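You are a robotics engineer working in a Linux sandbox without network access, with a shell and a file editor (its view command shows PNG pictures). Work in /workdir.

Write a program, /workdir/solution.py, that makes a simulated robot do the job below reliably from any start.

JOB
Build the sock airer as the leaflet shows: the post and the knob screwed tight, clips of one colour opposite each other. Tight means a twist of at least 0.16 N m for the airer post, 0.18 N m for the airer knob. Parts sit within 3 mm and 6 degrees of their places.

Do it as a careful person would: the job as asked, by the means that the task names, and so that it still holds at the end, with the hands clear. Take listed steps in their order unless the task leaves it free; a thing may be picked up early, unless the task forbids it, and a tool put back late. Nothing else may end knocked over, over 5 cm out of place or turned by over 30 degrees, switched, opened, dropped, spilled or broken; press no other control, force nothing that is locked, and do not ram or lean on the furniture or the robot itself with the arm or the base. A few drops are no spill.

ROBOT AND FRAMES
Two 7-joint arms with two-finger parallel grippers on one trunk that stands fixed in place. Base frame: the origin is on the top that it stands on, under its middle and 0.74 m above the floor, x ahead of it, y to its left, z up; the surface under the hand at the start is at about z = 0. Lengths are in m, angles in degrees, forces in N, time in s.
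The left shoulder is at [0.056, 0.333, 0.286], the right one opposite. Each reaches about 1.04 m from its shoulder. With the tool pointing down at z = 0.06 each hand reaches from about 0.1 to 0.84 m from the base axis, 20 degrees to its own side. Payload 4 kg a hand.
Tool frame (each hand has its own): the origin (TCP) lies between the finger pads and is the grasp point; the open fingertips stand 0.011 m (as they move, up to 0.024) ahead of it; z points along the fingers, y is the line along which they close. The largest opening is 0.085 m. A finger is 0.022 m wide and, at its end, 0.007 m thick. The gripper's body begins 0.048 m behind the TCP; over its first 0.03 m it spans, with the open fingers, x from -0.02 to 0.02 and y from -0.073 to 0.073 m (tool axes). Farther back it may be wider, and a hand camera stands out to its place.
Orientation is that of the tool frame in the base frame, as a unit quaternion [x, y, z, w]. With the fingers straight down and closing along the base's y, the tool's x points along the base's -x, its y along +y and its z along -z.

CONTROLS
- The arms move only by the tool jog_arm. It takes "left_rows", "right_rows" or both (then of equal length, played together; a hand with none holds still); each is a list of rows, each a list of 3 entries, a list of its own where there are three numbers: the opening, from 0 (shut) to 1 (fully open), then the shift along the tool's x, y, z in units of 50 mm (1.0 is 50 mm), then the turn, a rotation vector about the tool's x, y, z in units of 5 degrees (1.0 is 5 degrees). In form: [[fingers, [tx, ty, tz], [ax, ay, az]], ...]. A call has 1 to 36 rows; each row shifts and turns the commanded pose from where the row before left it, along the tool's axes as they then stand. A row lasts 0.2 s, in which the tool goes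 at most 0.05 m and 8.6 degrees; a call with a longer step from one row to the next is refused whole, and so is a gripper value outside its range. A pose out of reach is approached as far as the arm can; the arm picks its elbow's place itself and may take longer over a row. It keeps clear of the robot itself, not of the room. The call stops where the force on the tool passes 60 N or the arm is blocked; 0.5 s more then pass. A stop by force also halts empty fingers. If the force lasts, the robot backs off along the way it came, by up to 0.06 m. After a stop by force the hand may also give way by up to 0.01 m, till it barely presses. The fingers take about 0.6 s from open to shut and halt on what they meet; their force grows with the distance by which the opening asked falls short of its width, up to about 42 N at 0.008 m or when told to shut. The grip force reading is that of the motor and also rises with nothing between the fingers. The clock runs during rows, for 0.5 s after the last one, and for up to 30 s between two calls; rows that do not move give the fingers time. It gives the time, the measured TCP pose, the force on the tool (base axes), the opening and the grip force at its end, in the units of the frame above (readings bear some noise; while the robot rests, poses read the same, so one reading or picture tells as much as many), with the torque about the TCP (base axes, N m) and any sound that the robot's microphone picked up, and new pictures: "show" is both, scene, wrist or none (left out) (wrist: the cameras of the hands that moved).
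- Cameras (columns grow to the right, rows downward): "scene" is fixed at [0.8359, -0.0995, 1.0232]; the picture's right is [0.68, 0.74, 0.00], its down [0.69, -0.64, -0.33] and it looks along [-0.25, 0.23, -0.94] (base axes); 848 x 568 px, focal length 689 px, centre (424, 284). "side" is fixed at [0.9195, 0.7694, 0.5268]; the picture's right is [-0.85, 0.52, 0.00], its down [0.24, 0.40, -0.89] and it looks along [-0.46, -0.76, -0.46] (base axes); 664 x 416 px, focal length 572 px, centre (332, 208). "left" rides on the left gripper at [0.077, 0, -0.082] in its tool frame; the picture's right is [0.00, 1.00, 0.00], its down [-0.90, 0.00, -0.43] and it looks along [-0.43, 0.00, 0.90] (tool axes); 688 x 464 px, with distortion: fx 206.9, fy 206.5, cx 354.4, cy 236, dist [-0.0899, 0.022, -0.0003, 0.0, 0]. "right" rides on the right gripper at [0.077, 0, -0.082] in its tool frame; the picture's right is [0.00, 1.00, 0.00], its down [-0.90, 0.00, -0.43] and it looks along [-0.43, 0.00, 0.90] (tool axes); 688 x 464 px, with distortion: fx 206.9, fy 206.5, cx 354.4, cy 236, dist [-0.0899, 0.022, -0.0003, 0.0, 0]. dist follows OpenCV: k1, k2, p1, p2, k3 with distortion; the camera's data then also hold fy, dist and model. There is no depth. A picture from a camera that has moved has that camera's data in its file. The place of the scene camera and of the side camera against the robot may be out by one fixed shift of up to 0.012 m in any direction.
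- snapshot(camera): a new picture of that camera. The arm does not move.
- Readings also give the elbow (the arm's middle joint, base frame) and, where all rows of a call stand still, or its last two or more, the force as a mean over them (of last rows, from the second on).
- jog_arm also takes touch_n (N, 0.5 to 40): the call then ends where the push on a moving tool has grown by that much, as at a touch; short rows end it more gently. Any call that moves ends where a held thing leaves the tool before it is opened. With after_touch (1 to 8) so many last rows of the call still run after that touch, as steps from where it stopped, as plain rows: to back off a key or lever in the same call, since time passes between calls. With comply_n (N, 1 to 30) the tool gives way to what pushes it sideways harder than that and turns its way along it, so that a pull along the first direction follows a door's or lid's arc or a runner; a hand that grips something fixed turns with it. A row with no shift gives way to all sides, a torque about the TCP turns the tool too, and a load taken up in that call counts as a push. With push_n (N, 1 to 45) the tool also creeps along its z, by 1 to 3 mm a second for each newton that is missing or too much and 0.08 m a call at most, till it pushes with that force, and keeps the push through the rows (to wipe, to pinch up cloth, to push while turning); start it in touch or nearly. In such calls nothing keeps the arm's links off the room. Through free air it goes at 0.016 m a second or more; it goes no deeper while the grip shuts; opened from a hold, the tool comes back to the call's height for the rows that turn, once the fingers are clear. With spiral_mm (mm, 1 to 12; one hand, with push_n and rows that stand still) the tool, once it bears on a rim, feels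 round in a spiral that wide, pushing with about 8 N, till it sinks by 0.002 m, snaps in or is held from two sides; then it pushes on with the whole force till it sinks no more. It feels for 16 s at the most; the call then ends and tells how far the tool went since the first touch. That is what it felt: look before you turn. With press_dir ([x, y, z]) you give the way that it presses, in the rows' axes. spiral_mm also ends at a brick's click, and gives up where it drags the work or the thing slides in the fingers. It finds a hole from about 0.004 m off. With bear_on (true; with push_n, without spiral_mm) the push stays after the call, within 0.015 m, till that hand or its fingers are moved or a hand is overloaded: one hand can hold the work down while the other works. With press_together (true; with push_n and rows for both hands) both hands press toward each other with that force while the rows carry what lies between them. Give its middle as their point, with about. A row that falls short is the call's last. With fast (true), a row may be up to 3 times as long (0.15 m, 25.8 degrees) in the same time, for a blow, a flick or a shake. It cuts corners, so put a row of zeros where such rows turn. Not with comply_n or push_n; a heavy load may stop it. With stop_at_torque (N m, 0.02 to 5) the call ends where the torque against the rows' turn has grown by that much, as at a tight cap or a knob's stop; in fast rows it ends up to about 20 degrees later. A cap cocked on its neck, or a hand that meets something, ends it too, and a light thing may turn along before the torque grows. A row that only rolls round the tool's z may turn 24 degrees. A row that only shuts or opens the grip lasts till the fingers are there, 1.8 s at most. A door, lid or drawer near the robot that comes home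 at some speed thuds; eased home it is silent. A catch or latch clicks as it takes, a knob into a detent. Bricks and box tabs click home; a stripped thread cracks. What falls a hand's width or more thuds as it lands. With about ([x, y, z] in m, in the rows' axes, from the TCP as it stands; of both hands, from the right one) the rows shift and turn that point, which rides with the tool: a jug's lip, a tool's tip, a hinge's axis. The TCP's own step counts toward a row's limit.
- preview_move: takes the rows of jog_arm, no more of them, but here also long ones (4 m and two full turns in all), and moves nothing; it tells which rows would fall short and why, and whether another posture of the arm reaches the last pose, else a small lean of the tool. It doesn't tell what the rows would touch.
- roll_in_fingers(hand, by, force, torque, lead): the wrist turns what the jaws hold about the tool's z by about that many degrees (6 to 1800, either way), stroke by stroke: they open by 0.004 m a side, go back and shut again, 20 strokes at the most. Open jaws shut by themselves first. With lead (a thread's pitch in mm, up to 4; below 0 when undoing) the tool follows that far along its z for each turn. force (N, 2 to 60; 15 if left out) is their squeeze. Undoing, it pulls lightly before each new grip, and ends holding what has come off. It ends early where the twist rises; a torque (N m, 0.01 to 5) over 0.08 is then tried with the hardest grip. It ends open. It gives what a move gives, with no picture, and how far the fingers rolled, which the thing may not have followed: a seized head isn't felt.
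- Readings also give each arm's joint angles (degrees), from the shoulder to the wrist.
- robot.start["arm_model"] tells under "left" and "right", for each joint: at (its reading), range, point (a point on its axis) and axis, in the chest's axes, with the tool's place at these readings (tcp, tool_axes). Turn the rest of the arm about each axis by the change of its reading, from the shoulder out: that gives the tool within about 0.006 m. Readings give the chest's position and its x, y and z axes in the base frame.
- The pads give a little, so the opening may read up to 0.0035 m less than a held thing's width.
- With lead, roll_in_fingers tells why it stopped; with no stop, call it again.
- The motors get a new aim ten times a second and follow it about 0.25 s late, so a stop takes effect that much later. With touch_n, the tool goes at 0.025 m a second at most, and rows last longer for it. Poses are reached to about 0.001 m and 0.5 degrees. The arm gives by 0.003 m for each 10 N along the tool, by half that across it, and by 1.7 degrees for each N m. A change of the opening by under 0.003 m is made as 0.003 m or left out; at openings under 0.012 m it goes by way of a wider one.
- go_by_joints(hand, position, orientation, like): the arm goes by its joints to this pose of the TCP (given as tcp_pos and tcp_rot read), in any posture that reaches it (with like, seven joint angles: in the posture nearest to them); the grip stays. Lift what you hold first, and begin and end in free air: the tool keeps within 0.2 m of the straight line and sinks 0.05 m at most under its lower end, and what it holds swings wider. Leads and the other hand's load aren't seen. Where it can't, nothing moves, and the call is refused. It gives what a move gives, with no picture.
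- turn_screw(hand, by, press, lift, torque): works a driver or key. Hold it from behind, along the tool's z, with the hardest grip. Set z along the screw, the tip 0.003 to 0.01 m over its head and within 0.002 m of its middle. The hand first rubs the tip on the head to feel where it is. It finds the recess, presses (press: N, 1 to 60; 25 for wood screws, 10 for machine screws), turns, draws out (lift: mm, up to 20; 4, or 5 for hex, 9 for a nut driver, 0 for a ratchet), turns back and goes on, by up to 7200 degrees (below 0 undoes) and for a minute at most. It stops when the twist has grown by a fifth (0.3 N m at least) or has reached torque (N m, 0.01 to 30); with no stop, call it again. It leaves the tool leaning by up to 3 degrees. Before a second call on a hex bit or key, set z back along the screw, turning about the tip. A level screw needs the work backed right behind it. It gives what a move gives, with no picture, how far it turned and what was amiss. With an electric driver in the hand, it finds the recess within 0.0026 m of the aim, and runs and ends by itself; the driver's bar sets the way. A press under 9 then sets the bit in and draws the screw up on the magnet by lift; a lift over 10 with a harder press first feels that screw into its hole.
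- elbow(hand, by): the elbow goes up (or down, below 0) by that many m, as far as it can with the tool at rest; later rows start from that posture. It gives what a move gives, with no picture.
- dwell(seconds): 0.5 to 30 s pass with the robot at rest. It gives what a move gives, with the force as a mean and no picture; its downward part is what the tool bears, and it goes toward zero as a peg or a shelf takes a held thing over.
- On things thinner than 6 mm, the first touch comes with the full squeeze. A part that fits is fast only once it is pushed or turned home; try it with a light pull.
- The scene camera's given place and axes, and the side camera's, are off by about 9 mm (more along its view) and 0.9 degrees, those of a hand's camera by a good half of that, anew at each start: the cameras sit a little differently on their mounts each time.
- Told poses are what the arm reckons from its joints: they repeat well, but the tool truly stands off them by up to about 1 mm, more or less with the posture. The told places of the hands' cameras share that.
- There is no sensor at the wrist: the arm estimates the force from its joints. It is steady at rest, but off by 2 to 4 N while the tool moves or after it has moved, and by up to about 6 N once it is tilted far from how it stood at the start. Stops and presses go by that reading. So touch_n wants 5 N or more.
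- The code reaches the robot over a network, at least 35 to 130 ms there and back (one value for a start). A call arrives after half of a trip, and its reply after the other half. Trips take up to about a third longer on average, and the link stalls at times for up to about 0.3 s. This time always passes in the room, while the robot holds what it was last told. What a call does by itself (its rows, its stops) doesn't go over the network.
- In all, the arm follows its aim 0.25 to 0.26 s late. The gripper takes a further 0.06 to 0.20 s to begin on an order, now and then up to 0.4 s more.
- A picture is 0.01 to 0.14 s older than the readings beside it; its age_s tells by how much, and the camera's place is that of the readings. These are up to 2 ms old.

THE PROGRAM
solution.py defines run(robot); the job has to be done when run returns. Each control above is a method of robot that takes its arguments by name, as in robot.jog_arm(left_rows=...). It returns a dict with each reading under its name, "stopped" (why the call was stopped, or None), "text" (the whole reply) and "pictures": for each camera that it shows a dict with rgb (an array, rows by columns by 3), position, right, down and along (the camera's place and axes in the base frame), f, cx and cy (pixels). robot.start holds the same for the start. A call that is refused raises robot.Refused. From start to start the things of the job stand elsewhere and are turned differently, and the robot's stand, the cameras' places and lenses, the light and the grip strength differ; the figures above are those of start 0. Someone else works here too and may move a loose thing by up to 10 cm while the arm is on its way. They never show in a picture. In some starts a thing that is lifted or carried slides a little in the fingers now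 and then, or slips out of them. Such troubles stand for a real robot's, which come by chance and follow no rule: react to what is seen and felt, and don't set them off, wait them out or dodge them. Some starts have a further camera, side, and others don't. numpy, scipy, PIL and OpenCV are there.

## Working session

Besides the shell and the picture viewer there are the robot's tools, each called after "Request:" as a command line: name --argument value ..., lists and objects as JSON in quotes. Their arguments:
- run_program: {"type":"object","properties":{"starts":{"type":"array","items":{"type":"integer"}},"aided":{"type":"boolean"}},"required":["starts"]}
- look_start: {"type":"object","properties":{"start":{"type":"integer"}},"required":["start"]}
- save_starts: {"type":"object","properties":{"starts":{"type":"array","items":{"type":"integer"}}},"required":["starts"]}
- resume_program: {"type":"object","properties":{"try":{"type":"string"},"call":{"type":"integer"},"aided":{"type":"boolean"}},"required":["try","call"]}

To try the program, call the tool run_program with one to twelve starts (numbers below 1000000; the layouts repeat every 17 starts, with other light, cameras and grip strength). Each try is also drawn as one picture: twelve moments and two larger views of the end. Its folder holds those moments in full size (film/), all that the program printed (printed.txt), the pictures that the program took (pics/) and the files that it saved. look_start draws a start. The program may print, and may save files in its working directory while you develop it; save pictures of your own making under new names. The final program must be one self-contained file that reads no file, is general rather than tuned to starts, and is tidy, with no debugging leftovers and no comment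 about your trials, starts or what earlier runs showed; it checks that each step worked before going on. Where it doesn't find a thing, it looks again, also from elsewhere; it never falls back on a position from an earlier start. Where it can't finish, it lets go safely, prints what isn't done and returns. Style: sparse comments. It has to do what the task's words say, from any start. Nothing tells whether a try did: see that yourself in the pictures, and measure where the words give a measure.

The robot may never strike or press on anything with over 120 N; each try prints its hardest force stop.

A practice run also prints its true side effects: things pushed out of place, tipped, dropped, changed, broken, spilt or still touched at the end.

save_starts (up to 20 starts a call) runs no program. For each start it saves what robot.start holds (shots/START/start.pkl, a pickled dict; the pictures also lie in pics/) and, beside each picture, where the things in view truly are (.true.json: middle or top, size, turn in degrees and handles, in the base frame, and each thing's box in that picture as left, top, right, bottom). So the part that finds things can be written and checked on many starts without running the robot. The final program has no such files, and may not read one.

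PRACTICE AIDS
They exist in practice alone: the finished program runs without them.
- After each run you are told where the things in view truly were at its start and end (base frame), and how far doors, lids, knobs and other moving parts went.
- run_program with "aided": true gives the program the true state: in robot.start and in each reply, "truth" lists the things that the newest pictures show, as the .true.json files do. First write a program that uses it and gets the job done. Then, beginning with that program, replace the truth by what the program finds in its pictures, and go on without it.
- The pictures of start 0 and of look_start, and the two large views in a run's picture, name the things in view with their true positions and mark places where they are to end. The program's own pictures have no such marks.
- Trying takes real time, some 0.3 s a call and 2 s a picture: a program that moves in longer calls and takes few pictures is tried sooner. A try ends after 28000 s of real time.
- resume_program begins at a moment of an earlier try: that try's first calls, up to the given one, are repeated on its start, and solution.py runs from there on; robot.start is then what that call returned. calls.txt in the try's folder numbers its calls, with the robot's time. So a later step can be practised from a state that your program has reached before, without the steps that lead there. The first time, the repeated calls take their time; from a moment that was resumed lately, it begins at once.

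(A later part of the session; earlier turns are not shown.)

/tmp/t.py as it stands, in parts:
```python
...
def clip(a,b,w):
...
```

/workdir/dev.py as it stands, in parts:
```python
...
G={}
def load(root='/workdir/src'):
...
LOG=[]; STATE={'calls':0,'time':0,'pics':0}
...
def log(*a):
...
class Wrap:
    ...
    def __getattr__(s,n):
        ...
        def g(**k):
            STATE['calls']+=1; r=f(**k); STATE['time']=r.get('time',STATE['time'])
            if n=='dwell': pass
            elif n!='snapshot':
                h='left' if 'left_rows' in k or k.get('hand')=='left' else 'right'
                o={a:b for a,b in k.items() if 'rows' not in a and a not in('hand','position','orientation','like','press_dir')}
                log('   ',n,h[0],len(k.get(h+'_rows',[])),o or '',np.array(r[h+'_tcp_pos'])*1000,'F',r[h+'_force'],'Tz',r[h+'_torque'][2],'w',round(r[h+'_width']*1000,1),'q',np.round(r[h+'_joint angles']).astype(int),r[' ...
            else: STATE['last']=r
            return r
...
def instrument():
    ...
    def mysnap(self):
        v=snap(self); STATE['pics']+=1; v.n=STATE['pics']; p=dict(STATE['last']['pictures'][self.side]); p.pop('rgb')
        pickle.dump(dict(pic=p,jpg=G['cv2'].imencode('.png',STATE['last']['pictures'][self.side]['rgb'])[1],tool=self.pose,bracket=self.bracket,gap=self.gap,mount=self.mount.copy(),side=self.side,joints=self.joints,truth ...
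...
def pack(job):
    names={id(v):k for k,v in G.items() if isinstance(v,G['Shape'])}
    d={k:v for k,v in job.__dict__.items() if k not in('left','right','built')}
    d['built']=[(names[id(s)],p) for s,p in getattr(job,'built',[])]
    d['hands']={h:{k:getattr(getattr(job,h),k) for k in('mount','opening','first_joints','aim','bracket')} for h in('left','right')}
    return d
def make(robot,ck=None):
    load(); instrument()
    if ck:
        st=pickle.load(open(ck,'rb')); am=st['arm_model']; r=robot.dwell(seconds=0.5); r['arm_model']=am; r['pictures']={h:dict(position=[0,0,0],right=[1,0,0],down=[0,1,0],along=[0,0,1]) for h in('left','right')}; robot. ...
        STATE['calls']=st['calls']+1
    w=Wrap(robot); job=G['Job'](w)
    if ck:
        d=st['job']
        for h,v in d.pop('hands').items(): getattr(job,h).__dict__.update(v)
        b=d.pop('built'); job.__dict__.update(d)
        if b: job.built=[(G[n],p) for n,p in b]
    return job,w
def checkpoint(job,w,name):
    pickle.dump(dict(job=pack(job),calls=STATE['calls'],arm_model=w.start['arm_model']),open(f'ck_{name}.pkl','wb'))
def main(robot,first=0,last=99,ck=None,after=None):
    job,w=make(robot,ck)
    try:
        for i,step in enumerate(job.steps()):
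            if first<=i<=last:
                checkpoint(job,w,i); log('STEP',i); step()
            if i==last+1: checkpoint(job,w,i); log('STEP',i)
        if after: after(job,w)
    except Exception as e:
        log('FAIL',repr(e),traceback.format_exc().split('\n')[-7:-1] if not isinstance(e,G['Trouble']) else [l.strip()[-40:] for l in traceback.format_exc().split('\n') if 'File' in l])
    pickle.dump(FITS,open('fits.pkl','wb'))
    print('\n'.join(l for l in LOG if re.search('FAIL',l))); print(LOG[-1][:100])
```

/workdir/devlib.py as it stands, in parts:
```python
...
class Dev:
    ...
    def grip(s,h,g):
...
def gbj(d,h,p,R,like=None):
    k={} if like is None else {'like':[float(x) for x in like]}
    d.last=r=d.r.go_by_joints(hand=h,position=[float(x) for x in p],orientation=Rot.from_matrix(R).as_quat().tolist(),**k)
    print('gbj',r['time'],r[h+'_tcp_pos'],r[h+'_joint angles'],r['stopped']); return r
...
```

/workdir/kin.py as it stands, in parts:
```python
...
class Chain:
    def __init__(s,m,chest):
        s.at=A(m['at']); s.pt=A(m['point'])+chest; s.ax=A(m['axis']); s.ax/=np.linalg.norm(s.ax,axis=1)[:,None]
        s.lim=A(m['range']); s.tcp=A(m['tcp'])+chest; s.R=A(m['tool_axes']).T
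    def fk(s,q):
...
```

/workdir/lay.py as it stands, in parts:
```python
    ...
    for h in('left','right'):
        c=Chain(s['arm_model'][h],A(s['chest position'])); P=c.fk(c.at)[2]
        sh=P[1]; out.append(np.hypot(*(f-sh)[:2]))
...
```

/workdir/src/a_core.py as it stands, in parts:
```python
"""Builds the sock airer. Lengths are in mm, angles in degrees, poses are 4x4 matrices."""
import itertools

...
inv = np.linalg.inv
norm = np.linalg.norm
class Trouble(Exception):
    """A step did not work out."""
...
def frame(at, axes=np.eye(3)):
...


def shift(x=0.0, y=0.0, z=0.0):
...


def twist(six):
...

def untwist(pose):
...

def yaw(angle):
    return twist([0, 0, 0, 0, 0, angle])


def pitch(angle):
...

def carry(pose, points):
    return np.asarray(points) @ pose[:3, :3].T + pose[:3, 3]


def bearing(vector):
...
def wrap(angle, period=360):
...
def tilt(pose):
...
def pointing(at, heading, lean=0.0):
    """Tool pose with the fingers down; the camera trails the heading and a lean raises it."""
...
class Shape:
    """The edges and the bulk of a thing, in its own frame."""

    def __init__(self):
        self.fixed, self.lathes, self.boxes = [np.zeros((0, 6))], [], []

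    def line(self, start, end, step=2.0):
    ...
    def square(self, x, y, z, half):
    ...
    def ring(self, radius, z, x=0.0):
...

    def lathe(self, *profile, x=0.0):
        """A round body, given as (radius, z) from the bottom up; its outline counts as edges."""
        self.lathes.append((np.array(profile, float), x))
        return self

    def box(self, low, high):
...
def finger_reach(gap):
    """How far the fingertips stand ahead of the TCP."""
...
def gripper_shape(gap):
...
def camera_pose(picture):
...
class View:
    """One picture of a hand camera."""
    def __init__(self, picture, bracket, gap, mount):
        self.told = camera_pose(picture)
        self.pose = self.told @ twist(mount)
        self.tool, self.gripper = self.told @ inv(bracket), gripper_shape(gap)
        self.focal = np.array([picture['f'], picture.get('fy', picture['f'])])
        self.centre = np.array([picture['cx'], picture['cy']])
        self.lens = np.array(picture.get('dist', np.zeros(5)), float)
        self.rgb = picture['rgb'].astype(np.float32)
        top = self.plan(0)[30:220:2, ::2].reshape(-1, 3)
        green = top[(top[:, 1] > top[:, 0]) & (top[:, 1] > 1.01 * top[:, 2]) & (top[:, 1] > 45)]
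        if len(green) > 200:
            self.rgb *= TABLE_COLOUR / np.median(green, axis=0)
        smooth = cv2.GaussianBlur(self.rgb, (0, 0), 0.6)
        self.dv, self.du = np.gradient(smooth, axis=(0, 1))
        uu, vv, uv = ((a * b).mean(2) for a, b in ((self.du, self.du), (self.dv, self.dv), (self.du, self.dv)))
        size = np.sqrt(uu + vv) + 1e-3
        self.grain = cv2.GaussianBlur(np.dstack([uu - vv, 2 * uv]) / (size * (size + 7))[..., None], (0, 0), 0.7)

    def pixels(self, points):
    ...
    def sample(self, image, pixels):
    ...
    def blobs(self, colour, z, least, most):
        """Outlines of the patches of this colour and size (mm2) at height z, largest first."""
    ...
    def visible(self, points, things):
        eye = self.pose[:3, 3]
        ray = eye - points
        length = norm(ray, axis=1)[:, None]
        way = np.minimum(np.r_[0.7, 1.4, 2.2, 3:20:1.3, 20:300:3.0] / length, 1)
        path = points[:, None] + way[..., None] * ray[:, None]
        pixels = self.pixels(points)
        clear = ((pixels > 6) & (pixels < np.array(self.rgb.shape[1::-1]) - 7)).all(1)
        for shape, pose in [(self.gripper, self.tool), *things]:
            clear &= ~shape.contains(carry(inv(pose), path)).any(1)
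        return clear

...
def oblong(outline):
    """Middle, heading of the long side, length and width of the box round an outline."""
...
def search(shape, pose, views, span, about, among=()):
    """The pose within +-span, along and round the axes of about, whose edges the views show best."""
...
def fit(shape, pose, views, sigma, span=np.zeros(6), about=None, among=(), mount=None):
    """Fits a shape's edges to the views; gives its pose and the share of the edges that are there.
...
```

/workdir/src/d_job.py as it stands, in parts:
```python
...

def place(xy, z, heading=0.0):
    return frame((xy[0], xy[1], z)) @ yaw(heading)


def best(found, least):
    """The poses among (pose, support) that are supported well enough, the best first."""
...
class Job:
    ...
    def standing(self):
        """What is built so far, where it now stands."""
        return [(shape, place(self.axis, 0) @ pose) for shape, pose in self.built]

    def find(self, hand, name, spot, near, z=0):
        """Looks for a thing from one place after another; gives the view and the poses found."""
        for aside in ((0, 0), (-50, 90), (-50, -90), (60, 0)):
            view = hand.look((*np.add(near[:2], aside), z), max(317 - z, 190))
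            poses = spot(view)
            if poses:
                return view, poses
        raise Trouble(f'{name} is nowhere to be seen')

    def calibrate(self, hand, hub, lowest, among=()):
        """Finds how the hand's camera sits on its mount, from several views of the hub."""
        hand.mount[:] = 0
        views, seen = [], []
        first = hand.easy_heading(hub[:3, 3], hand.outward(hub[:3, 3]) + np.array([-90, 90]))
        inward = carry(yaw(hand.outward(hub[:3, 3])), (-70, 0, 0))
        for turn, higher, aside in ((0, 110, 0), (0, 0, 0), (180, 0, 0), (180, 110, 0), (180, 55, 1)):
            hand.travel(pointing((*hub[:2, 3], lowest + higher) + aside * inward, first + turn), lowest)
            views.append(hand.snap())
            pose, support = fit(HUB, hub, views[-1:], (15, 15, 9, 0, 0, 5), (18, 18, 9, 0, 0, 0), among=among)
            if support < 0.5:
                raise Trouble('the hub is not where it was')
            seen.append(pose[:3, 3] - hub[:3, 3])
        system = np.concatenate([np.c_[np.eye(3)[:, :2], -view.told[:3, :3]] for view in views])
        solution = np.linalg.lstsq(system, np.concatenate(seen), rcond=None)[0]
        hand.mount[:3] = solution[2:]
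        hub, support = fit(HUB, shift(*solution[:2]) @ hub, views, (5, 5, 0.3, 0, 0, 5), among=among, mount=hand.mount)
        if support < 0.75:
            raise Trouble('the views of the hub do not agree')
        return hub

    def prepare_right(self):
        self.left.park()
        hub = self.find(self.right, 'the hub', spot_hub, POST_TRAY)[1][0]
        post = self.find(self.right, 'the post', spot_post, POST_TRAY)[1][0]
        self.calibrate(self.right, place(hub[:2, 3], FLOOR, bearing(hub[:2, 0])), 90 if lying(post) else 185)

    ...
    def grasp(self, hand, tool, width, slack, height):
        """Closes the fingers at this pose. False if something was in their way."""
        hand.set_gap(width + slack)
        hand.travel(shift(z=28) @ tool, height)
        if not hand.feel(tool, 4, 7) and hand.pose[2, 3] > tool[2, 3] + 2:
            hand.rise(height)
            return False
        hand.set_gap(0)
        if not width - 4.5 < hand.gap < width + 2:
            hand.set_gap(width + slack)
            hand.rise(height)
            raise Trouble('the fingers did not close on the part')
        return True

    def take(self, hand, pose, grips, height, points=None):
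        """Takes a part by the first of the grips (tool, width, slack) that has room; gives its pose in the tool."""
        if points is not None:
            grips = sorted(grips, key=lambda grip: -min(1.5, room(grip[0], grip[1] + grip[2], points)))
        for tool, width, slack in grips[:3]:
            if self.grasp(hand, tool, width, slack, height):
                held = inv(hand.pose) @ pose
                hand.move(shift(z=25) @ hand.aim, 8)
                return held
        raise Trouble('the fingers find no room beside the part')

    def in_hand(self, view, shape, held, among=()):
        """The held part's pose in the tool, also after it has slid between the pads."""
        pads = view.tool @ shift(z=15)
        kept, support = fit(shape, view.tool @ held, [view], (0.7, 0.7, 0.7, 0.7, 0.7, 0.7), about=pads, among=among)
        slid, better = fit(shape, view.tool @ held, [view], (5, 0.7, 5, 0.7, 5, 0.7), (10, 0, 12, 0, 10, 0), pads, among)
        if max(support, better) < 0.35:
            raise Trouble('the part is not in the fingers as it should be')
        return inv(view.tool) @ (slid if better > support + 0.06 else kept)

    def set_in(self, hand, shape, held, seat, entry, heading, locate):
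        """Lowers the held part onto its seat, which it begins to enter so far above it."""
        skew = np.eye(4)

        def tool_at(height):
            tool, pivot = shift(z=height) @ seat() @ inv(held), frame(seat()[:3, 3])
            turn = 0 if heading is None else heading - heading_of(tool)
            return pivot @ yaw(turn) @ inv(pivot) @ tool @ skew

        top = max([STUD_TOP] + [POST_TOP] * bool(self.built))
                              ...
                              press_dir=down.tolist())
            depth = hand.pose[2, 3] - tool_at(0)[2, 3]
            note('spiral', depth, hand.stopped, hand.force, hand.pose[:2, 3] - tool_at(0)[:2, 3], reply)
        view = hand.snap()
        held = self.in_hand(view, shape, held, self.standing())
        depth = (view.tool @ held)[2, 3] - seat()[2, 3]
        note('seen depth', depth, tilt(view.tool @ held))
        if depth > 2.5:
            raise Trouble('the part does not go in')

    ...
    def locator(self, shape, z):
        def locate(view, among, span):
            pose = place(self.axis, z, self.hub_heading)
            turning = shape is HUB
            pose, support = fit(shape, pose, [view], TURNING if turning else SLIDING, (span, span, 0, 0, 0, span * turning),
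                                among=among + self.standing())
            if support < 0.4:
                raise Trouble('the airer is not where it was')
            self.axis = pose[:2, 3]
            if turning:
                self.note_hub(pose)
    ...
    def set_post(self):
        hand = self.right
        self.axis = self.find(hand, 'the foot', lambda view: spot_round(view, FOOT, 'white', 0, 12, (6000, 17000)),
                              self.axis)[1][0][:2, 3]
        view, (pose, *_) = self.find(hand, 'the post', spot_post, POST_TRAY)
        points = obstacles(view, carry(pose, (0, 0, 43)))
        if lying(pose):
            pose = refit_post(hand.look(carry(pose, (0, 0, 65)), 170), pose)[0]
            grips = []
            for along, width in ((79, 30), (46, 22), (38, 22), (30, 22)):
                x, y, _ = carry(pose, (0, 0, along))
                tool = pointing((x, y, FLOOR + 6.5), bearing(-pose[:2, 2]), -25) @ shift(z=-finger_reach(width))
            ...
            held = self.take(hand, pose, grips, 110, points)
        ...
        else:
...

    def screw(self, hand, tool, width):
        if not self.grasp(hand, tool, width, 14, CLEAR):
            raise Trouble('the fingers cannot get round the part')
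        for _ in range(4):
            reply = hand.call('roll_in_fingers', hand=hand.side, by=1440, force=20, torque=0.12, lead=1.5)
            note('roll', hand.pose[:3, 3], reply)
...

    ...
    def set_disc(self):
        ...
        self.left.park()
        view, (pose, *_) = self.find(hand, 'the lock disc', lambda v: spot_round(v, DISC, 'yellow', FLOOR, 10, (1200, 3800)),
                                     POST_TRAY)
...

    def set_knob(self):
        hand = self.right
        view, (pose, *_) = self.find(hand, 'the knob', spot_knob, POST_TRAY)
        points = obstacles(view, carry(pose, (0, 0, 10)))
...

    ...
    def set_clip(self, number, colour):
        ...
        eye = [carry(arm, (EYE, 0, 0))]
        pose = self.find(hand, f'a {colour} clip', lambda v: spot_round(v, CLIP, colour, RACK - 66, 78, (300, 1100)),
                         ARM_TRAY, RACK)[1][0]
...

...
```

View /workdir/view/a.png

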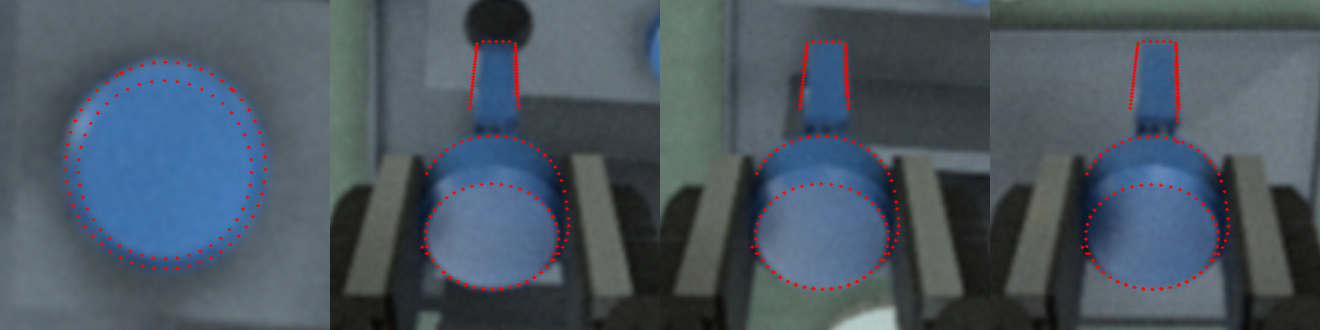

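```bash
cd /workdir && cp -r src src_v1 && python3 - <<'E'
p='src/a_core.py'; s=open(p).read()
s=s.replace('''def yaw(angle):''','''def yaw(angle):''')
s=s.replace('''def carry(pose, points):''','''def place(xy, z, heading=0.0):
    return frame((xy[0], xy[1], z)) @ yaw(heading)


def carry(pose, points):''')
s=s.replace('''    def __init__(self):
        self.fixed, self.lathes, self.boxes = [np.zeros((0, 6))], [], []
''','''    def __init__(self):
        self.fixed, self.lathes, self.boxes = [np.zeros((0, 6))], [], []
''')
s=s.replace('''    def lathe(self, *profile, x=0.0):''','''    def join(self, other, pose):
        """Takes over the fixed edges of another shape."""
        for rows in other.fixed:
            self.fixed.append(np.c_[carry(pose, rows[:, :3]), rows[:, 3:] @ pose[:3, :3].T])
        return self

    def lathe(self, *profile, x=0.0):''')
s=s.replace('''        self.tool, self.gripper = self.told @ inv(bracket), gripper_shape(gap)
''','''        self.tool = self.told @ inv(bracket)
        self.screens = [(gripper_shape(gap), self.tool)]
''')
s=s.replace("for shape, pose in [(self.gripper, self.tool), *things]:","for shape, pose in self.screens + things:")
open(p,'w').write(s)
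E
cat > src/b_parts.py <<'E'


# ---------------------------------------------------------------- the parts, z up from their bottom

FLOOR, RACK = 4, 74
BOSS, STUD_TOP, COLLAR, HUB_TOP, ARM_TOP, DISC_TOP, POST_TOP, KNOB_TOP = 28, 42, 118, 138, 148, 158, 172, 197
SOCKET, EYE = 18, 85

FOOT_PROFILE = [(62, 0), (64, 2), (64, 11.5), (61, 14.5), (14, 16.5), (14, BOSS)]
POST_PROFILE = [(10.5, 0), (11, 0.5), (11, 68.2), (14.8, 68.2), (14.8, 88.5), (13.5, 90), (6, 90), (6, 126.7),
                (4.7, 128), (3.7, 128), (3.7, 144)]
CAP_PROFILE = [(12.7, 66), (13, 68.7), (13, 74.5), (11, 78)]

FOOT = Shape().lathe(*FOOT_PROFILE, (4.7, BOSS), (4.7, STUD_TOP)).ring(14, BOSS)
POST = Shape().lathe(*POST_PROFILE).ring(11, 18)
HUB = Shape().box((-28, -28, 0), (28, 28, 20)).square(0, 0, 20, 28).square(0, 0, 20, 6.3)
ARM = Shape().box((-6, -6.5, 18), (74, 6.5, 28)).box((-5, -5, 0), (5, 5, 18)).lathe((14, 18), (14, 28), x=EYE)
ARM.ring(9.5, 28, EYE).line((-6, -6.5, 28), (-6, 6.5, 28))
DISC = Shape().lathe((26.8, 0), (26.8, 8.8), (26, 10)).ring(6.25, 10)
KNOB = Shape().lathe((14.5, 0), (15.1, 2.5), (14.9, 19), (13.1, 21)).ring(13.1, 21)
CAP = Shape().lathe(*CAP_PROFILE)
CLIP = Shape().lathe(*CAP_PROFILE).ring(11, 78).box((-2.5, -5, 0), (2.5, 5, 50))
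CROSS = Shape().lathe((26.8, ARM_TOP), (26.8, DISC_TOP - 1.2), (26, DISC_TOP))
for side in (-1, 1):
    HUB.square(SOCKET * side, 0, 20, 5.3).square(0, SOCKET * side, 20, 5.3)
    ARM.line((-6, 6.5 * side, 28), (72, 6.5 * side, 28))
    CLIP.line((2.5 * side, -5, 0), (2.5 * side, 5, 0), 1.0)
    CLIP.line((2.5 * side, -5, 0), (6.2 * side, -5, 45), 4.0).line((2.5 * side, 5, 0), (6.2 * side, 5, 45), 4.0)
ARM_SEATS = [yaw(90 * number) @ shift(SOCKET, 0, ARM_TOP - 28) for number in range(4)]
for arm_seat in ARM_SEATS:
    CROSS.join(ARM, arm_seat)
E
cat > src/c_hand.py <<'E'


# ---------------------------------------------------------------- moving

CLEAR = 235  # TCP height at which empty fingers pass over everything
FULL_GAP = 85
WRIST, REACH = 310, 708  # from the TCP back to the wrist; from the shoulder to the wrist


def heading_of(tool):
    return bearing(tool[:2, 1]) - 90


def raised(pose, height):
    return shift(z=max(0, height - pose[2, 3])) @ pose


def ahead(tool, distance):
    """The tool pose moved level along its heading."""
    return frame(carry(yaw(heading_of(tool)), (distance, 0, 0))) @ tool


class Hand:
    def __init__(self, robot, side):
        self.robot, self.side = robot, side
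        self.mount, self.skew, self.opening = np.zeros(6), np.eye(4), 1.0
        self.load, self.held, self.width, self.source = None, np.eye(4), 0.0, None
        self.read(robot.start)
        self.bracket = inv(self.pose) @ camera_pose(robot.start['pictures'][side])
        model = robot.start['arm_model'][side]
        self.shoulder = 1000 * np.add(model['point'][1], robot.start['chest position'])
        self.roll_sign = -np.sign(np.dot(model['axis'][6], model['tool_axes'][2]))
        self.first_joints = self.joints

    def read(self, reply):
        def get(name):
            return np.array(reply[f'{self.side}_{name}'], float)

        self.aim = self.pose = frame(1000 * get('tcp_pos'), Rotation.from_quat(get('tcp_rot')).as_matrix()) @ self.skew
        self.gap, self.joints = 1000 * get('width'), get('joint angles')
        self.force, self.torque, self.stopped = get('force'), get('torque'), reply['stopped']

    def call(self, control, **arguments):
        try:
            self.read(getattr(self.robot, control)(**arguments))
        except self.robot.Refused as refusal:
            raise Trouble(f'{control} was refused: {refusal}') from refusal

    def rest(self):
        self.call('dwell', seconds=0.6)

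    def play(self, poses, **options):
        """Goes through the poses, one a row. True if nothing stopped the hand."""
        for start in range(0, len(poses), 36):
            rows, aim = [], self.aim
            for pose in poses[start:start + 36]:
                step = untwist(self.skew @ inv(aim) @ pose @ inv(self.skew))
                rows.append([self.opening, (step[:3] / 50).tolist(), (step[3:] / 5).tolist()])
                aim = pose
            self.call('jog_arm', **{f'{self.side}_rows': rows}, **options)
            if self.load and self.gap < self.width - 5:
                raise Trouble(f'the part has left the {self.side} hand')
            if self.stopped:
                return False
            if self.is_at(aim, 3):
                self.aim = aim
        return True

    def outward(self, point):
        return bearing(np.subtract(point[:2], self.shoulder[:2]))

    def wrist_roll(self, tool):
        """About where the last joint stands at this pose."""
        return wrap(180 + self.roll_sign * (heading_of(tool) - self.outward(tool[:3, 3])))

    def overreach(self, tool):
        wrist = carry(tool, (0, 0, -WRIST)) - self.shoulder
        return max(0, norm(wrist[:2]) - np.sqrt(max(0, REACH ** 2 - wrist[2] ** 2)))

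    def within_reach(self, tool):
        return frame(carry(yaw(self.outward(tool[:3, 3])), (-self.overreach(tool), 0, 0))) @ tool

    def path(self, goal, stride):
        start = self.aim
        turn = wrap(heading_of(goal) - heading_of(start))
        roll = self.joints[6] + wrap(self.wrist_roll(goal) - self.wrist_roll(start))
        if abs(roll) > 185 and abs(turn) > 12:
            turn -= 360 * self.roll_sign * np.sign(roll)
        rest = untwist(inv(yaw(turn) @ start) @ goal)[3:]
        run = goal[:3, 3] - start[:3, 3]
        count = int(max(1, np.ceil(norm(run) / stride), np.ceil((abs(turn) + norm(rest)) / 8.3)))
        return [frame(start[:3, 3] + part * run, (yaw(part * turn) @ start @ twist([0, 0, 0, *part * rest]))[:3, :3])
                for part in np.arange(1, count + 1) / count]

    def is_at(self, goal, slack):
        off = untwist(inv(goal) @ self.pose)
        return norm(off[:3]) < slack and norm(off[3:]) < 0.6 * slack

    def glide(self, goal, stride, slack):
        if not self.play([self.within_reach(pose) for pose in self.path(goal, stride) + [goal]]):
            raise Trouble(f'the {self.side} hand was stopped: {self.stopped}')
        return self.is_at(self.within_reach(goal), slack)

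    def move(self, goal, stride=38):
        """A straight move through free air."""
        for _ in range(3):
            if self.glide(goal, stride, 2.8):
                return
            self.aim = self.pose
        raise Trouble(f'the {self.side} hand does not get where it should')

    def rise(self, height, stride=38):
        if self.pose[2, 3] < height - 2:
            self.move(raised(self.aim, height), stride)

    def travel(self, goal, height=CLEAR):
        """Up to a safe height, across, and down to the goal."""
        self.rise(height)
        above = raised(goal, max(height, self.aim[2, 3]))
        if not self.glide(above, 38, 12) or abs(self.joints[6]) > 171 or (self.joints[5] < 0 and tilt(above) > 170):
            self.untangle(self.within_reach(raised(above, height + 50)))
        if not self.is_at(goal, 2.5):
            self.move(goal)

    def untangle(self, goal):
        self.glide(raised(self.pose, goal[2, 3]), 38, 12)
        like = self.first_joints.copy()
        like[6] = wrap(self.wrist_roll(goal) - like[4])
        self.call('go_by_joints', hand=self.side, position=(goal[:3, 3] / 1000).tolist(),
                  orientation=Rotation.from_matrix(goal[:3, :3]).as_quat().tolist(), like=like.tolist())

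    def feel(self, goal, stride, push=6):
        """Moves gently toward the goal. True if it got there without touching anything."""
        return self.play(self.path(goal, stride), touch_n=push)

    def set_gap(self, gap):
        self.opening = float(np.clip(gap / FULL_GAP, 0, 1))
        self.play([self.aim] * 2)

    def let_go(self, slack):
        self.load = None
        self.set_gap(self.gap + slack)
        self.aim = self.pose
        self.move(shift(z=25) @ self.aim, 10)

    def snap(self):
        """Takes a picture; from then on the tool's pose is reckoned from the camera's."""
        self.rest()
        view = View(self.robot.snapshot(camera=self.side)['pictures'][self.side], self.bracket, self.gap, self.mount)
        self.skew = self.skew @ inv(self.pose) @ view.tool
        self.aim = self.pose = view.tool
        return view

    def easy_heading(self, point, headings=range(0, 360, 15)):
        """Of these headings, the nearest one that leaves the wrist room to turn."""
        def effort(heading):
            roll = self.wrist_roll(pointing((*point[:2], 0), heading))
            return abs(roll - self.wrist_roll(self.pose)) + 9 * max(0, abs(roll) - 105)

        return min(headings, key=effort)

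    def look(self, point, distance, heading=None, height=CLEAR, lead=0.12):
        """A picture from this far above a point; lead is the slope of the line of sight."""
        heading = self.easy_heading(point) if heading is None else heading
        self.travel(pointing(point, heading) @ shift(-77 + lead * distance, 0, 82 - distance), height)
        return self.snap()

    def park(self):
        spot = (450, np.sign(self.shoulder[1]) * 490, 280)
        if norm(self.pose[:3, 3] - spot) > 10:
            self.travel(pointing(spot, self.easy_heading(spot)), 280)
E
cat > src/d_find.py <<'E'


# ---------------------------------------------------------------- finding

SLIDING = (6, 6, 0.5, 0, 0, 0)
TURNING = (6, 6, 0.5, 0, 0, 6)


def best(found, least):
    """The poses among (pose, support) that are supported well enough, the best first."""
    return [pose for pose, support in sorted(found, key=lambda item: -item[1]) if support > least]


def lying(pose):
    return tilt(pose) > 45


def trays(view):
    return [cv2.boxPoints(cv2.minAreaRect(blob.astype(np.float32))) for blob in view.blobs('grey', 15, 25000, 90000)]


def floor_at(view, xy):
    return FLOOR * any(cv2.pointPolygonTest(tray, tuple(map(float, xy[:2])), False) > 0 for tray in trays(view))


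def spot_upright(view, shape, colour, level, areas, z=None, among=(), turn=0):
    """Upright parts at height z or on the floor, whose colour shows best so far above their bottom."""
    found = []
    for blob in view.blobs(colour, level + (FLOOR if z is None else z), *areas)[:6]:
        middle = oblong(blob)[0]
        guess = place(middle, floor_at(view, middle) if z is None else z)
        found.append(fit(shape, guess, [view], (9, 9, 1, 0, 0, turn), (14, 14, 0, 0, 0, turn), among=among))
    return best(found, 0.5)


def spot_foot(view):
    return spot_upright(view, FOOT, 'white', 12, (6000, 17000), 0)


def spot_hub(view):
    return spot_upright(view, HUB, 'teal', 20, (1300, 7000), turn=45)


def spot_disc(view):
    return spot_upright(view, DISC, 'yellow', 10, (1200, 3800))


def refit_post(view, pose, span=5):
    if not lying(pose):
        return fit(POST, pose, [view], (9, 9, 2, 0, 0, 0), (2 * span, 2 * span, 0, 0, 0, 0))
    about = place(carry(pose, (0, 0, 60)), pose[2, 3], bearing(pose[:2, 2]))
    return fit(POST, pose, [view], (9, 9, 0.5, 0, 1, 9), (1.5 * span, span, 0, 0, 0, 1.5 * span), about)


def spot_post(view):
    guesses = []
    for blob in view.blobs('wood', 19, 500, 3500)[:3]:
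        middle, heading = oblong(blob)[:2]
        guesses += [place(middle, floor_at(view, middle) + 13.3, heading + flip) @ pitch(87) @ shift(z=-43)
                    for flip in (0, 180)]
    guesses += [place(oblong(blob)[0], FLOOR) for blob in view.blobs('wood', FLOOR + 43, 80, 2500)[:3]]
    return best([refit_post(view, guess, 7) for guess in guesses], 0.5)


def refit_knob(view, pose, span=4):
    if not lying(pose):
        return fit(KNOB, pose, [view], SLIDING, (span, span, 0, 0, 0, 0))
    about = frame(carry(pose, (0, 0, 10)))
    return fit(KNOB, pose, [view], (6, 6, 0.5, 0, 0, 20), (span, span, 0, 0, 0, 25), about)


def spot_knob(view):
    guesses = []
    for blob in view.blobs('teal', 22, 250, 1800)[:3]:
        middle = oblong(blob)[0]
        floor = floor_at(view, middle)
        guesses += [place(middle, floor)]
        guesses += [place(middle, floor + 15, heading) @ pitch(90) @ shift(z=-10) for heading in range(0, 360, 45)]
    return best([refit_knob(view, guess, 6) for guess in guesses], 0.4)


def loop_heading(view, axis):
    """The heading of the bare wire loop on the knob, seen from straight above."""
    turn, radius = np.meshgrid(np.radians(np.arange(0, 360, 6)), np.arange(3, 9.5))
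    points = np.dstack([axis[0] + radius * np.cos(turn), axis[1] + radius * np.sin(turn), KNOB_TOP - 3 + 0 * turn])
    saturation = cv2.cvtColor(np.maximum(view.sample(view.rgb, view.pixels(points)), 0), cv2.COLOR_RGB2HSV)[..., 1]
    return np.angle(-(saturation * np.exp(2j * turn)).sum(), deg=True) / 2


def spot_arms(view, among):
    found = []
    for blob in view.blobs('white', RACK + 10, 700, 3200)[:8]:
        middle, heading, length, _ = oblong(blob)
        if 85 < length < 130:
            guesses = [place(middle, RACK - 18, heading + flip) @ shift(-46.5) for flip in (0, 180)]
            found.append(max((fit(ARM, guess, [view], TURNING, (9, 6, 0, 0, 0, 9), guess @ shift(46.5), among)
                              for guess in guesses), key=lambda item: item[1]))
    return best(found, 0.55)


def obstacles(view, own):
    """Points on the trays' rims and on the outlines of the parts other than the one at own."""
    points = [np.zeros((1, 2))]
    for corners in trays(view):
        corners += 3 * (corners.mean(0) - corners) / norm(corners[0] - corners.mean(0))
        points += [np.linspace(a, b, 100) for a, b in zip(corners, np.roll(corners, 1, 0))]
    for colour in ('teal', 'yellow', 'wood'):
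        points += [blob for blob in view.blobs(colour, 18, 200, 7000)
                   if cv2.pointPolygonTest(blob.astype(np.float32), tuple(map(float, own[:2])), True) < -3]
    return np.concatenate(points)


def room(tool, gap, points):
    """How far the fingers stay from the nearest of these points."""
    tips = place(carry(tool, (0, 0, finger_reach(gap) - 6)), 0, heading_of(tool))
    x, y = np.abs(carry(inv(tips), np.c_[points, 0 * points[:, 0]])[:, :2]).T
    return np.maximum(x - 13, np.abs(y - gap / 2 - 2) - 6).min()
E
rm src/d_job.py; cat > src/e_job.py <<'E'


# ---------------------------------------------------------------- the job

POST_TRAY, MIDDLE, ARM_TRAY = (510, -280), (490, 0), (510, 300)


def pinch(point, heading, width, lean=0.0):
    """The tool pose whose fingertips, shut to this width, end at the point."""
    return pointing(point, heading, lean) @ shift(z=-finger_reach(width))


class Job:
    def __init__(self, robot):
        self.left, self.right = Hand(robot, 'left'), Hand(robot, 'right')
        self.axis, self.heading = np.array(MIDDLE, float), 0.0
        self.built = [(FOOT, np.eye(4))]
        self.mark, self.top = (FOOT, 0), RACK + 15

    # ------------------------------------------------------------ looking

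    def base(self):
        return place(self.axis, 0, self.heading)

    def standing(self, *left_out):
        """What is built so far, where it now stands."""
        return [(shape, self.base() @ seat) for shape, seat in self.built if shape not in left_out]

    def find(self, hand, name, spot, near, z=0):
        """Looks for a thing from one place after another; gives the view and the poses found."""
        for aside in ((0, 0), (-50, 90), (-50, -90), (60, 0)):
            view = hand.look((*np.add(near[:2], aside), z), 317 - z)
            poses = spot(view)
            if poses:
                return view, poses
        raise Trouble(f'{name} is nowhere to be seen')

    def locate(self, views, spans=(8, 120), turn=8):
        """Finds the airer again by the part that shows its place best."""
        shape, z = self.mark
        turn *= shape in (HUB, CROSS)
        for span in spans:
            among = self.standing(shape, *(ARM, DISC) * (shape is CROSS)) if span < 20 else []
            pose, support = fit(shape, self.base() @ shift(z=z), views, (span + 3, span + 3, 0.7, 0, 0, turn),
                                (span, span, 0, 0, 0, turn * (span < 20)), among=among)
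            if support > 0.5:
                self.axis, self.heading = pose[:2, 3], bearing(pose[:2, 0])
                return self.locate(views, (4,), turn) if span > 20 else None
        raise Trouble('the airer is not where it was')

    def look_at_airer(self, hand, heading=None, turn=8):
        view = hand.look((*self.axis, 0), 325, heading, lead=0)
        self.locate([view], turn=turn)
        return view

    def sits(self, view, shape, seat, slack=4.0):
        wanted = self.base() @ seat
        pose, support = fit(shape, wanted, [view], (1, 1, 3, 1.5, 1.5, 5), (2, 2, 0, 0, 0, 4), among=self.standing(shape))
        return support > 0.45 and abs(pose[2, 3] - wanted[2, 3]) < slack and tilt(pose) < 6

    def calibrate(self, hand, hub, lowest):
        """Finds how the hand's camera sits on its mount, from several views of the hub."""
        hand.mount[:] = 0
        views, seen, among = [], [], self.standing(HUB, FOOT)
        first = hand.easy_heading(hub[:3, 3], hand.outward(hub[:3, 3]) + np.array([-90, 90]))
        inward = carry(yaw(hand.outward(hub[:3, 3])), (-70, 0, 0))
        for turn, higher, aside in ((0, 110, 0), (0, 0, 0), (180, 0, 0), (180, 110, 0), (180, 55, 1)):
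            hand.travel(pointing((*hub[:2, 3], lowest + higher) + aside * inward, first + turn), lowest)
            views.append(hand.snap())
            pose, support = fit(HUB, hub, views[-1:], (15, 15, 9, 0, 0, 5), (18, 18, 9, 0, 0, 0), among=among)
            if support < 0.5:
                raise Trouble('the hub is not where it was')
            seen.append(pose[:3, 3] - hub[:3, 3])
        system = np.concatenate([np.c_[np.eye(3)[:, :2], -view.told[:3, :3]] for view in views])
        solution = np.linalg.lstsq(system, np.concatenate(seen), rcond=None)[0]
        hand.mount[:3] = solution[2:]
        if fit(HUB, shift(*solution[:2]) @ hub, views, (5, 5, 0.3, 0, 0, 5), among=among, mount=hand.mount)[1] < 0.72:
            raise Trouble('the views of the hub do not agree')

    def prepare_right(self):
        self.left.park()
        self.axis = self.find(self.right, 'the foot', spot_foot, self.axis)[1][0][:2, 3]
        view, (hub, *_) = self.find(self.right, 'the hub', spot_hub, POST_TRAY)
        posts = spot_post(view)
        self.calibrate(self.right, place(hub[:2, 3], floor_at(view, hub[:2, 3]), bearing(hub[:2, 0])),
                       100 if posts and lying(posts[0]) else 185)

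    def prepare_left(self):
        self.right.park()
        self.look_at_airer(self.left)
        self.calibrate(self.left, self.base() @ shift(z=COLLAR), 200)

    # ------------------------------------------------------------ taking

    def grasp(self, hand, tool, width, slack, height):
        """Closes the fingers at this pose. False if something was in their way."""
        hand.set_gap(width + slack)
        hand.travel(shift(z=28) @ tool, height)
        if not hand.feel(tool, 3, 7) and hand.pose[2, 3] > tool[2, 3] + 2:
            hand.rise(height)
            return False
        hand.set_gap(0)
        if not width - 4.5 < hand.gap < width + 2:
            raise Trouble('the fingers did not close on the part')
        return True

    def take(self, hand, shape, pose, grips, height, points=None):
        """Takes a part by the first of the grips (tool, width, slack) that has room."""
        if points is not None:
            grips = sorted(grips, key=lambda grip: -min(1.5, room(grip[0], grip[1] + grip[2], points)))
        for tool, width, slack in grips[:3]:
            if self.grasp(hand, tool, width, slack, height):
                hand.load, hand.held, hand.width, hand.source = shape, inv(hand.pose) @ pose, hand.gap, hand.pose
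                return hand.move(shift(z=25) @ hand.aim, 8)
        raise Trouble('the fingers find no room beside the part')

    def take_round(self, hand, shape, pose, depth, width, points):
        headings = [hand.easy_heading(pose[:3, 3], heading_of(hand.pose) + np.array([k, k + 180]))
                    for k in (0, 30, -30, 60, -60, 90)]
        grips = [(pinch(carry(pose, (0, 0, depth)), heading, width), width, 10) for heading in headings]
        self.take(hand, shape, pose, grips, 80, points)

    def take_post(self, hand):
        self.look_at_airer(hand)
        view, (pose, *_) = self.find(hand, 'the post', spot_post, POST_TRAY)
        if not lying(pose):
            heading = hand.easy_heading(pose[:3, 3])
            pose = self.confirmed(refit_post(hand.look(carry(pose, (0, 0, 90)), 200, heading, lead=0.3), pose))
            return self.take(hand, POST, pose, [(pointing(carry(pose, (0, 0, 99)), heading), 30, 16)], 190)
        points, floor = obstacles(view, carry(pose, (0, 0, 43))), floor_at(view, carry(pose, (0, 0, 60)))
        pose = self.confirmed(refit_post(hand.look(carry(pose, (0, 0, 65)), 170), pose))
        grips = [(ahead(pinch((*carry(pose, (0, 0, along))[:2], floor + 6.5), bearing(-pose[:2, 2]), width, -25), 4),
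                  width, 7) for along, width in ((79, 30), (46, 22), (38, 22), (30, 22))]
        self.take(hand, POST, pose, grips, 110, points)
        hand.rise(200)

    def take_hub(self, hand):
        view, (pose, *_) = self.find(hand, 'the hub', spot_hub, POST_TRAY)
        points = obstacles(view, pose[:3, 3])
        headings = [hand.easy_heading(pose[:3, 3], bearing(pose[:2, 0]) + np.array([k, k + 180])) for k in (0, 90)]
        view = hand.look(carry(pose, (0, 0, 20)), 150, headings[0])
        pose = self.confirmed(fit(HUB, pose, [view], TURNING, (5, 5, 0, 0, 0, 5)))
        headings = [heading + wrap(bearing(pose[:2, 0]) - heading, 90) for heading in headings]
        self.take(hand, HUB, pose, [(pinch(carry(pose, (0, 0, 3)), heading, 56), 56, 9) for heading in headings], 80, points)

    def take_arm(self, hand):
        poses = self.find(hand, 'an arm', lambda view: spot_arms(view, self.standing()), ARM_TRAY, RACK)[1]
        pose = min(poses, key=lambda pose: pose[0, 3])
        view = hand.look(carry(pose, (60, 0, 28)), 150, bearing(-pose[:2, 0]))
        pose = self.confirmed(fit(ARM, pose, [view], TURNING, (4, 4, 0, 0, 0, 0)))
        self.take(hand, ARM, pose, [(pinch(carry(pose, (5, 0, 19)), bearing(-pose[:2, 0]), 13), 13, 12)], 130)

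    def take_disc(self, hand):
        view, (pose, *_) = self.find(hand, 'the lock disc', spot_disc, POST_TRAY)
        points = obstacles(view, pose[:3, 3])
        pose = self.confirmed(fit(DISC, pose, [hand.look(carry(pose, (0, 0, 10)), 150)], SLIDING, (5, 5, 0, 0, 0, 0)))
        self.take_round(hand, DISC, pose, 1.3, 54, points)

    def take_knob(self, hand):
        view, (pose, *_) = self.find(hand, 'the knob', spot_knob, POST_TRAY)
        points, floor = obstacles(view, carry(pose, (0, 0, 10))), floor_at(view, carry(pose, (0, 0, 10)))
        poses = spot_knob(hand.look(carry(pose, (0, 0, 15)), 140))
        if not poses:
            raise Trouble('the knob is not where it was')
        pose = poses[0]
        if not lying(pose):
            return self.take_round(hand, KNOB, pose, 3, 30, points)
        tool = pinch((*carry(pose, (0, 0, 12))[:2], floor + 8), bearing(-pose[:2, 2]), 30, -35)
        self.take(hand, KNOB, pose, [(ahead(tool, 4), 30, 12)], 100)

    def take_clip(self, hand, colour, lean):
        def spot(view):
            return spot_upright(view, CAP, colour, 78, (300, 1100), RACK - 66, self.standing())

        pose = self.find(hand, f'a {colour} clip', spot, ARM_TRAY, RACK)[1][0]
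        heading = hand.easy_heading(pose[:3, 3], (-90, 90))
        pose = self.confirmed(fit(CAP, pose, [hand.look(carry(pose, (0, 0, 78)), 140, heading)], SLIDING, (4, 4, 0, 0, 0, 0)))
        pose = place(pose[:2, 3], pose[2, 3], heading)
        tips = carry(pose, (0, 0, 67 + 11 * np.sin(np.radians(lean))))
        self.take(hand, CLIP, pose, [(ahead(pinch(tips, heading, 26, lean), -lean / 5), 26, 10)], 130)
        hand.move(shift(z=55) @ hand.aim, 12)

    @staticmethod
    def confirmed(found):
        if found[1] < 0.5:
            raise Trouble('a part is not where it was')
        return found[0]

    # ------------------------------------------------------------ setting

    def view_load(self, hand):
        """Takes a picture and finds the held part in it, also after it has slid between the pads."""
        view = hand.snap()
        pose, pads, among = view.tool @ hand.held, view.tool @ shift(z=15), self.standing()
        found = fit(hand.load, pose, [view], (0.7, 0.7, 0.7, 0.7, 0.7, 0.7), about=pads, among=among)
        for turn, enough in ((0, 0.85), (20, 0.55), (-20, 0.55)):
            if found[1] < enough:
                guess = pads @ pitch(turn) @ inv(pads) @ pose
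                slid = fit(hand.load, guess, [view], (5, 0.7, 5, 0.7, 5, 0.7), (10, 0, 12, 0, 10, 0), pads, among)
                found = slid if slid[1] > found[1] + 0.06 else found
        if found[1] < 0.35:
            raise Trouble('the part is not in the fingers as it should be')
        hand.held = inv(view.tool) @ found[0]
        view.screens.append((hand.load, found[0]))
        return view

    def set_in(self, hand, seat, entry, headings, press):
        """Lowers the held part onto its seat, which it begins to enter so far above it."""
        def tool_at(height):
            pivot = frame((self.base() @ seat)[:3, 3])
            tool = shift(z=height) @ self.base() @ seat @ inv(hand.held)
            return tool if heading is None else pivot @ yaw(heading - heading_of(tool)) @ inv(pivot) @ tool

        def seated():
            self.view_load(hand)
            note('depth', hand.pose[2, 3] - tool_at(0)[2, 3], hand.pose[:2, 3] - tool_at(0)[:2, 3], tilt(hand.pose @ hand.held))
            return hand.pose[2, 3] - tool_at(0)[2, 3] < 3

        lean = 180 - tilt(inv(hand.held))
        heading = None if headings is None else hand.easy_heading(self.axis, headings)
        if heading is not None and lean > 42:
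            heading = 100 * np.sign(hand.shoulder[1])
        over = max(entry, self.top - seat[2, 3]) + 18
        hand.travel(ahead(tool_at(over), 77 if lean < 42 else 150), tool_at(over)[2, 3])
        first = self.view_load(hand)
        self.locate([first])
        hand.move(tool_at(over), 25)
        if over > entry + 30:
            hand.move(tool_at(entry + 18), 12)
        for _ in range(3):
            if not hand.feel(tool_at(entry + 5), 1.2):
                hand.move(shift(z=6) @ hand.aim, 3)
            view = self.view_load(hand)
            self.locate([view], (4,))
            self.locate([first, view], (2,), 2)
            off = untwist(inv(tool_at(entry + 5) @ hand.held) @ hand.pose @ hand.held)
            note('off', off)
            if norm(off[:2]) < 1.2 and norm(off[3:]) < 1.5:
                break
        hand.feel(tool_at(entry + 3), 0.25)
        if hand.feel(tool_at(entry - 4), 0.4):
            hand.feel(tool_at(-press), 1.2)
        if seated():
            return
        if press > 0:
            hand.play([hand.aim] * 5, push_n=8, spiral_mm=2.5, press_dir=(-hand.pose[2, :3]).tolist())
            note('spiral', hand.stopped)
        if not seated():
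            hand.move(shift(z=tool_at(entry + 5)[2, 3] - hand.pose[2, 3]) @ hand.aim, 5)
            raise Trouble('the part does not go in')

    def mount(self, hand, take, shape, seat, entry, headings=None, press=5):
        """Fetches a part, sets it on the airer and makes sure that it sits there."""
        if hand.load or hand.source is None or not self.sits(self.look_at_airer(hand), shape, seat):
            if not hand.load:
                take(hand)
            self.set_in(hand, seat, entry, headings, press)
            seat = place(seat[:2, 3], seat[2, 3], bearing((hand.pose @ hand.held)[:2, 0]) - self.heading)
            hand.let_go(8 if shape is ARM else 14)
            hand.move(shift(z=35) @ hand.aim)
            if not self.sits(hand.snap(), shape, seat):
                raise Trouble('the part does not sit in its place')
        hand.source = None
        self.built.append((shape, seat))

    # ------------------------------------------------------------ screwing

    def run_down(self, hand, tool):
        """Rolls the part down its thread till it bears."""
        if not self.grasp(hand, tool, 30, 14, CLEAR):
            raise Trouble('the fingers cannot get round the part')
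        for _ in range(3):
            hand.call('roll_in_fingers', hand=hand.side, by=1440, force=20, torque=0.12, lead=1.5)
            if hand.stopped:
                break
        hand.set_gap(44)

    def tighten(self, hand, **options):
        """Turns what the fingers hold up to a firm twist; gives the twist that leaves the wrist as they open."""
        start = heading_of(hand.pose)
        hand.play([hand.aim @ yaw(angle) for angle in np.arange(1, 31) * 1.5], stop_at_torque=0.55, **options)
        loaded = hand.torque[2]
        hand.set_gap(hand.gap + 14)
        note('twist', wrap(start - heading_of(hand.pose)), loaded, hand.torque[2])
        return loaded - hand.torque[2]

    def settle(self, hand, shape, z):
        """Notes that the last part is screwed down to this height, and checks it."""
        hand.aim = hand.pose
        hand.move(shift(z=25) @ hand.aim, 10)
        hand.move(shift(z=35) @ hand.aim)
        self.built[-1] = (shape, shift(z=z))
        if not self.sits(hand.snap(), shape, shift(z=z), 3):
            raise Trouble('the part is not screwed down')

    # ------------------------------------------------------------ the steps

    def set_post(self):
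        self.mount(self.right, self.take_post, POST, shift(z=BOSS + 5), STUD_TOP - BOSS - 5, range(0, 360, 15))
        self.top = POST_TOP + 5

    def screw_post(self):
        hand, heading = self.right, self.right.outward(self.axis) + 180
        self.look_at_airer(hand, heading)
        self.run_down(hand, pointing((*self.axis, COLLAR + 14), heading))
        hand.move(pointing(hand.aim[:3, 3], heading))
        hand.feel(pointing((*hand.aim[:2, 3], POST_TOP - 48 - 12), heading), 1.0, 14)
        hand.set_gap(0)
        self.tighten(hand)
        self.settle(hand, POST, BOSS)

    def set_hub(self):
        self.heading = self.left.outward(self.axis) + 45
        self.mount(self.right, self.take_hub, HUB, shift(z=COLLAR), POST_TOP - COLLAR, self.heading + np.arange(0, 360, 90))
        self.built[-1], self.mark = (HUB, shift(z=COLLAR)), (HUB, COLLAR)

    def set_arm(self, number):
        self.mount(self.left, self.take_arm, ARM, ARM_SEATS[number], 18)

    def set_disc(self):
        self.left.park()
        self.mount(self.right, self.take_disc, DISC, shift(z=ARM_TOP + 0.7), POST_TOP - ARM_TOP,
                   self.heading + np.arange(45, 360, 90))
        self.mark = (DISC, ARM_TOP + 0.7)

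    def set_knob(self):
        self.mount(self.right, self.take_knob, KNOB, shift(z=DISC_TOP + 3), POST_TOP - DISC_TOP - 3, range(0, 360, 15))
        self.top = KNOB_TOP + 3

    def screw_knob(self):
        hand, heading = self.right, self.right.outward(self.axis) + 180
        self.look_at_airer(hand, heading)
        self.run_down(hand, pinch((*self.axis, DISC_TOP + 6), heading, 30))
        for _ in range(3):
            wire = loop_heading(self.look_at_airer(hand, heading), self.axis)
            tool = pinch((*self.axis, DISC_TOP + 23.5), heading + 22 + wrap(wire - heading - 22, 180), 4)
            if self.grasp(hand, tool, 4.5, 20, CLEAR) and self.tighten(hand) > 0.25:
                self.mark = (CROSS, 0)
                return self.settle(hand, KNOB, DISC_TOP)
        raise Trouble('the knob does not get tight')

    def find_eyes(self):
        self.right.park()
        self.look_at_airer(self.left, turn=45)

    def set_clip(self, number, colour):
        hand, seat = self.left, ARM_SEATS[number] @ shift(EYE, 0, 28 - 66)
        cap = carry(self.base() @ seat, (0, 0, 67 + 76))
        facing = hand.outward(cap) + 180
        lean = next((lean for lean in (0, 10, 20) if not hand.overreach(pinch(cap, facing, 26, lean))), 30)
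        self.mount(hand, lambda hand: self.take_clip(hand, colour, lean), CLIP, seat, 66,
                   facing + np.array([0] if lean else [-60, 0, 60]), -1)

    def finish(self):
        view = self.look_at_airer(self.left)
        self.left.park()

    def steps(self):
        left, right = self.left, self.right
        return [('finding the parts', right, self.prepare_right),
                ('setting the post on the foot', right, self.set_post),
                ('screwing the post tight', right, self.screw_post),
                ('setting the hub', right, self.set_hub),
                ('finding the hub again', left, self.prepare_left),
                *((f'setting arm {n + 1}', left, partial(self.set_arm, n)) for n in range(4)),
                ('setting the lock disc', right, self.set_disc),
                ('setting the knob', right, self.set_knob),
                ('screwing the knob tight', right, self.screw_knob),
                ('finding the eyes', left, self.find_eyes),
                *((f'hanging clip {n + 1}', left, partial(self.set_clip, n, colour))
                  for n, colour in enumerate(('blue', 'orange') * 2)),
                ('the last check', left, self.finish)]

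    def recover(self, hand):
        """Gets the hand clear after a mishap, with its part if it still has it."""
        hand.rest()
        if hand.gap < hand.width - 5:
            hand.load = None
        if not hand.load:
            hand.set_gap(hand.gap + 12 * (hand.opening == 0))
        hand.move(shift(z=25) @ hand.aim, 10)
        hand.rise(CLEAR)

    def persist(self, hand, step):
        for tries_left in range(5, -1, -1):
            try:
                return step()
            except Trouble as trouble:
                note('TROUBLE', trouble)
                if not tries_left:
                    raise
            self.recover(hand)
E
sed -i 's/^import itertools$/import itertools\nfrom functools import partial/' src/a_core.py
python3 - <<'E'
p='/workdir/dev.py'; s=open(p).read()
s=s.replace("""    d={k:v for k,v in job.__dict__.items() if k not in('left','right','built')}
""","""    d={k:v for k,v in job.__dict__.items() if k not in('left','right','built','mark')}; d['mark']=(names[id(job.mark[0])],job.mark[1])
""")
s=s.replace("for k in('mount','opening','first_joints','aim','bracket')}","for k in('mount','opening','first_joints','bracket','skew')}")
s=s.replace("""        for h,v in d.pop('hands').items(): getattr(job,h).__dict__.update(v)
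        b=d.pop('built'); job.__dict__.update(d)""","""        for h,v in d.pop('hands').items(): getattr(job,h).__dict__.update(v); getattr(job,h).read(r)
        b=d.pop('built'); job.__dict__.update(d); job.mark=(G[job.mark[0]],job.mark[1])""")
s=s.replace("""        for i,step in enumerate(job.steps()):
            if first<=i<=last:
                checkpoint(job,w,i); log('STEP',i); step()""","""        for i,(name,hand,step) in enumerate(job.steps()):
            if first<=i<=last:
                checkpoint(job,w,i); log('STEP',i,name); job.persist(hand,step)""")
s=s.replace("""re.search('FAIL',l))); print(LOG[-1][:100])""","""re.search('FAIL|TROUBLE',l))[:1500]); print(LOG[-1][:40])""")
s=s.replace("STATE['calls']=st['calls']+1","STATE['calls']=(at or st['calls'])+1").replace("def make(robot,ck=None):","def make(robot,ck=None,at=None):").replace("after=None):\n    job,w=make(robot,ck)","after=None,at=None):\n    job,w=make(robot,ck,at)")
open(p,'w').write(s)
E
python3 -c "import dev; dev.load(); print('ok')"
cat > solution.py <<'E'
import sys; sys.path.insert(0,"/workdir"); import dev
def run(robot): dev.main(robot)
E
```

```text
ok
```

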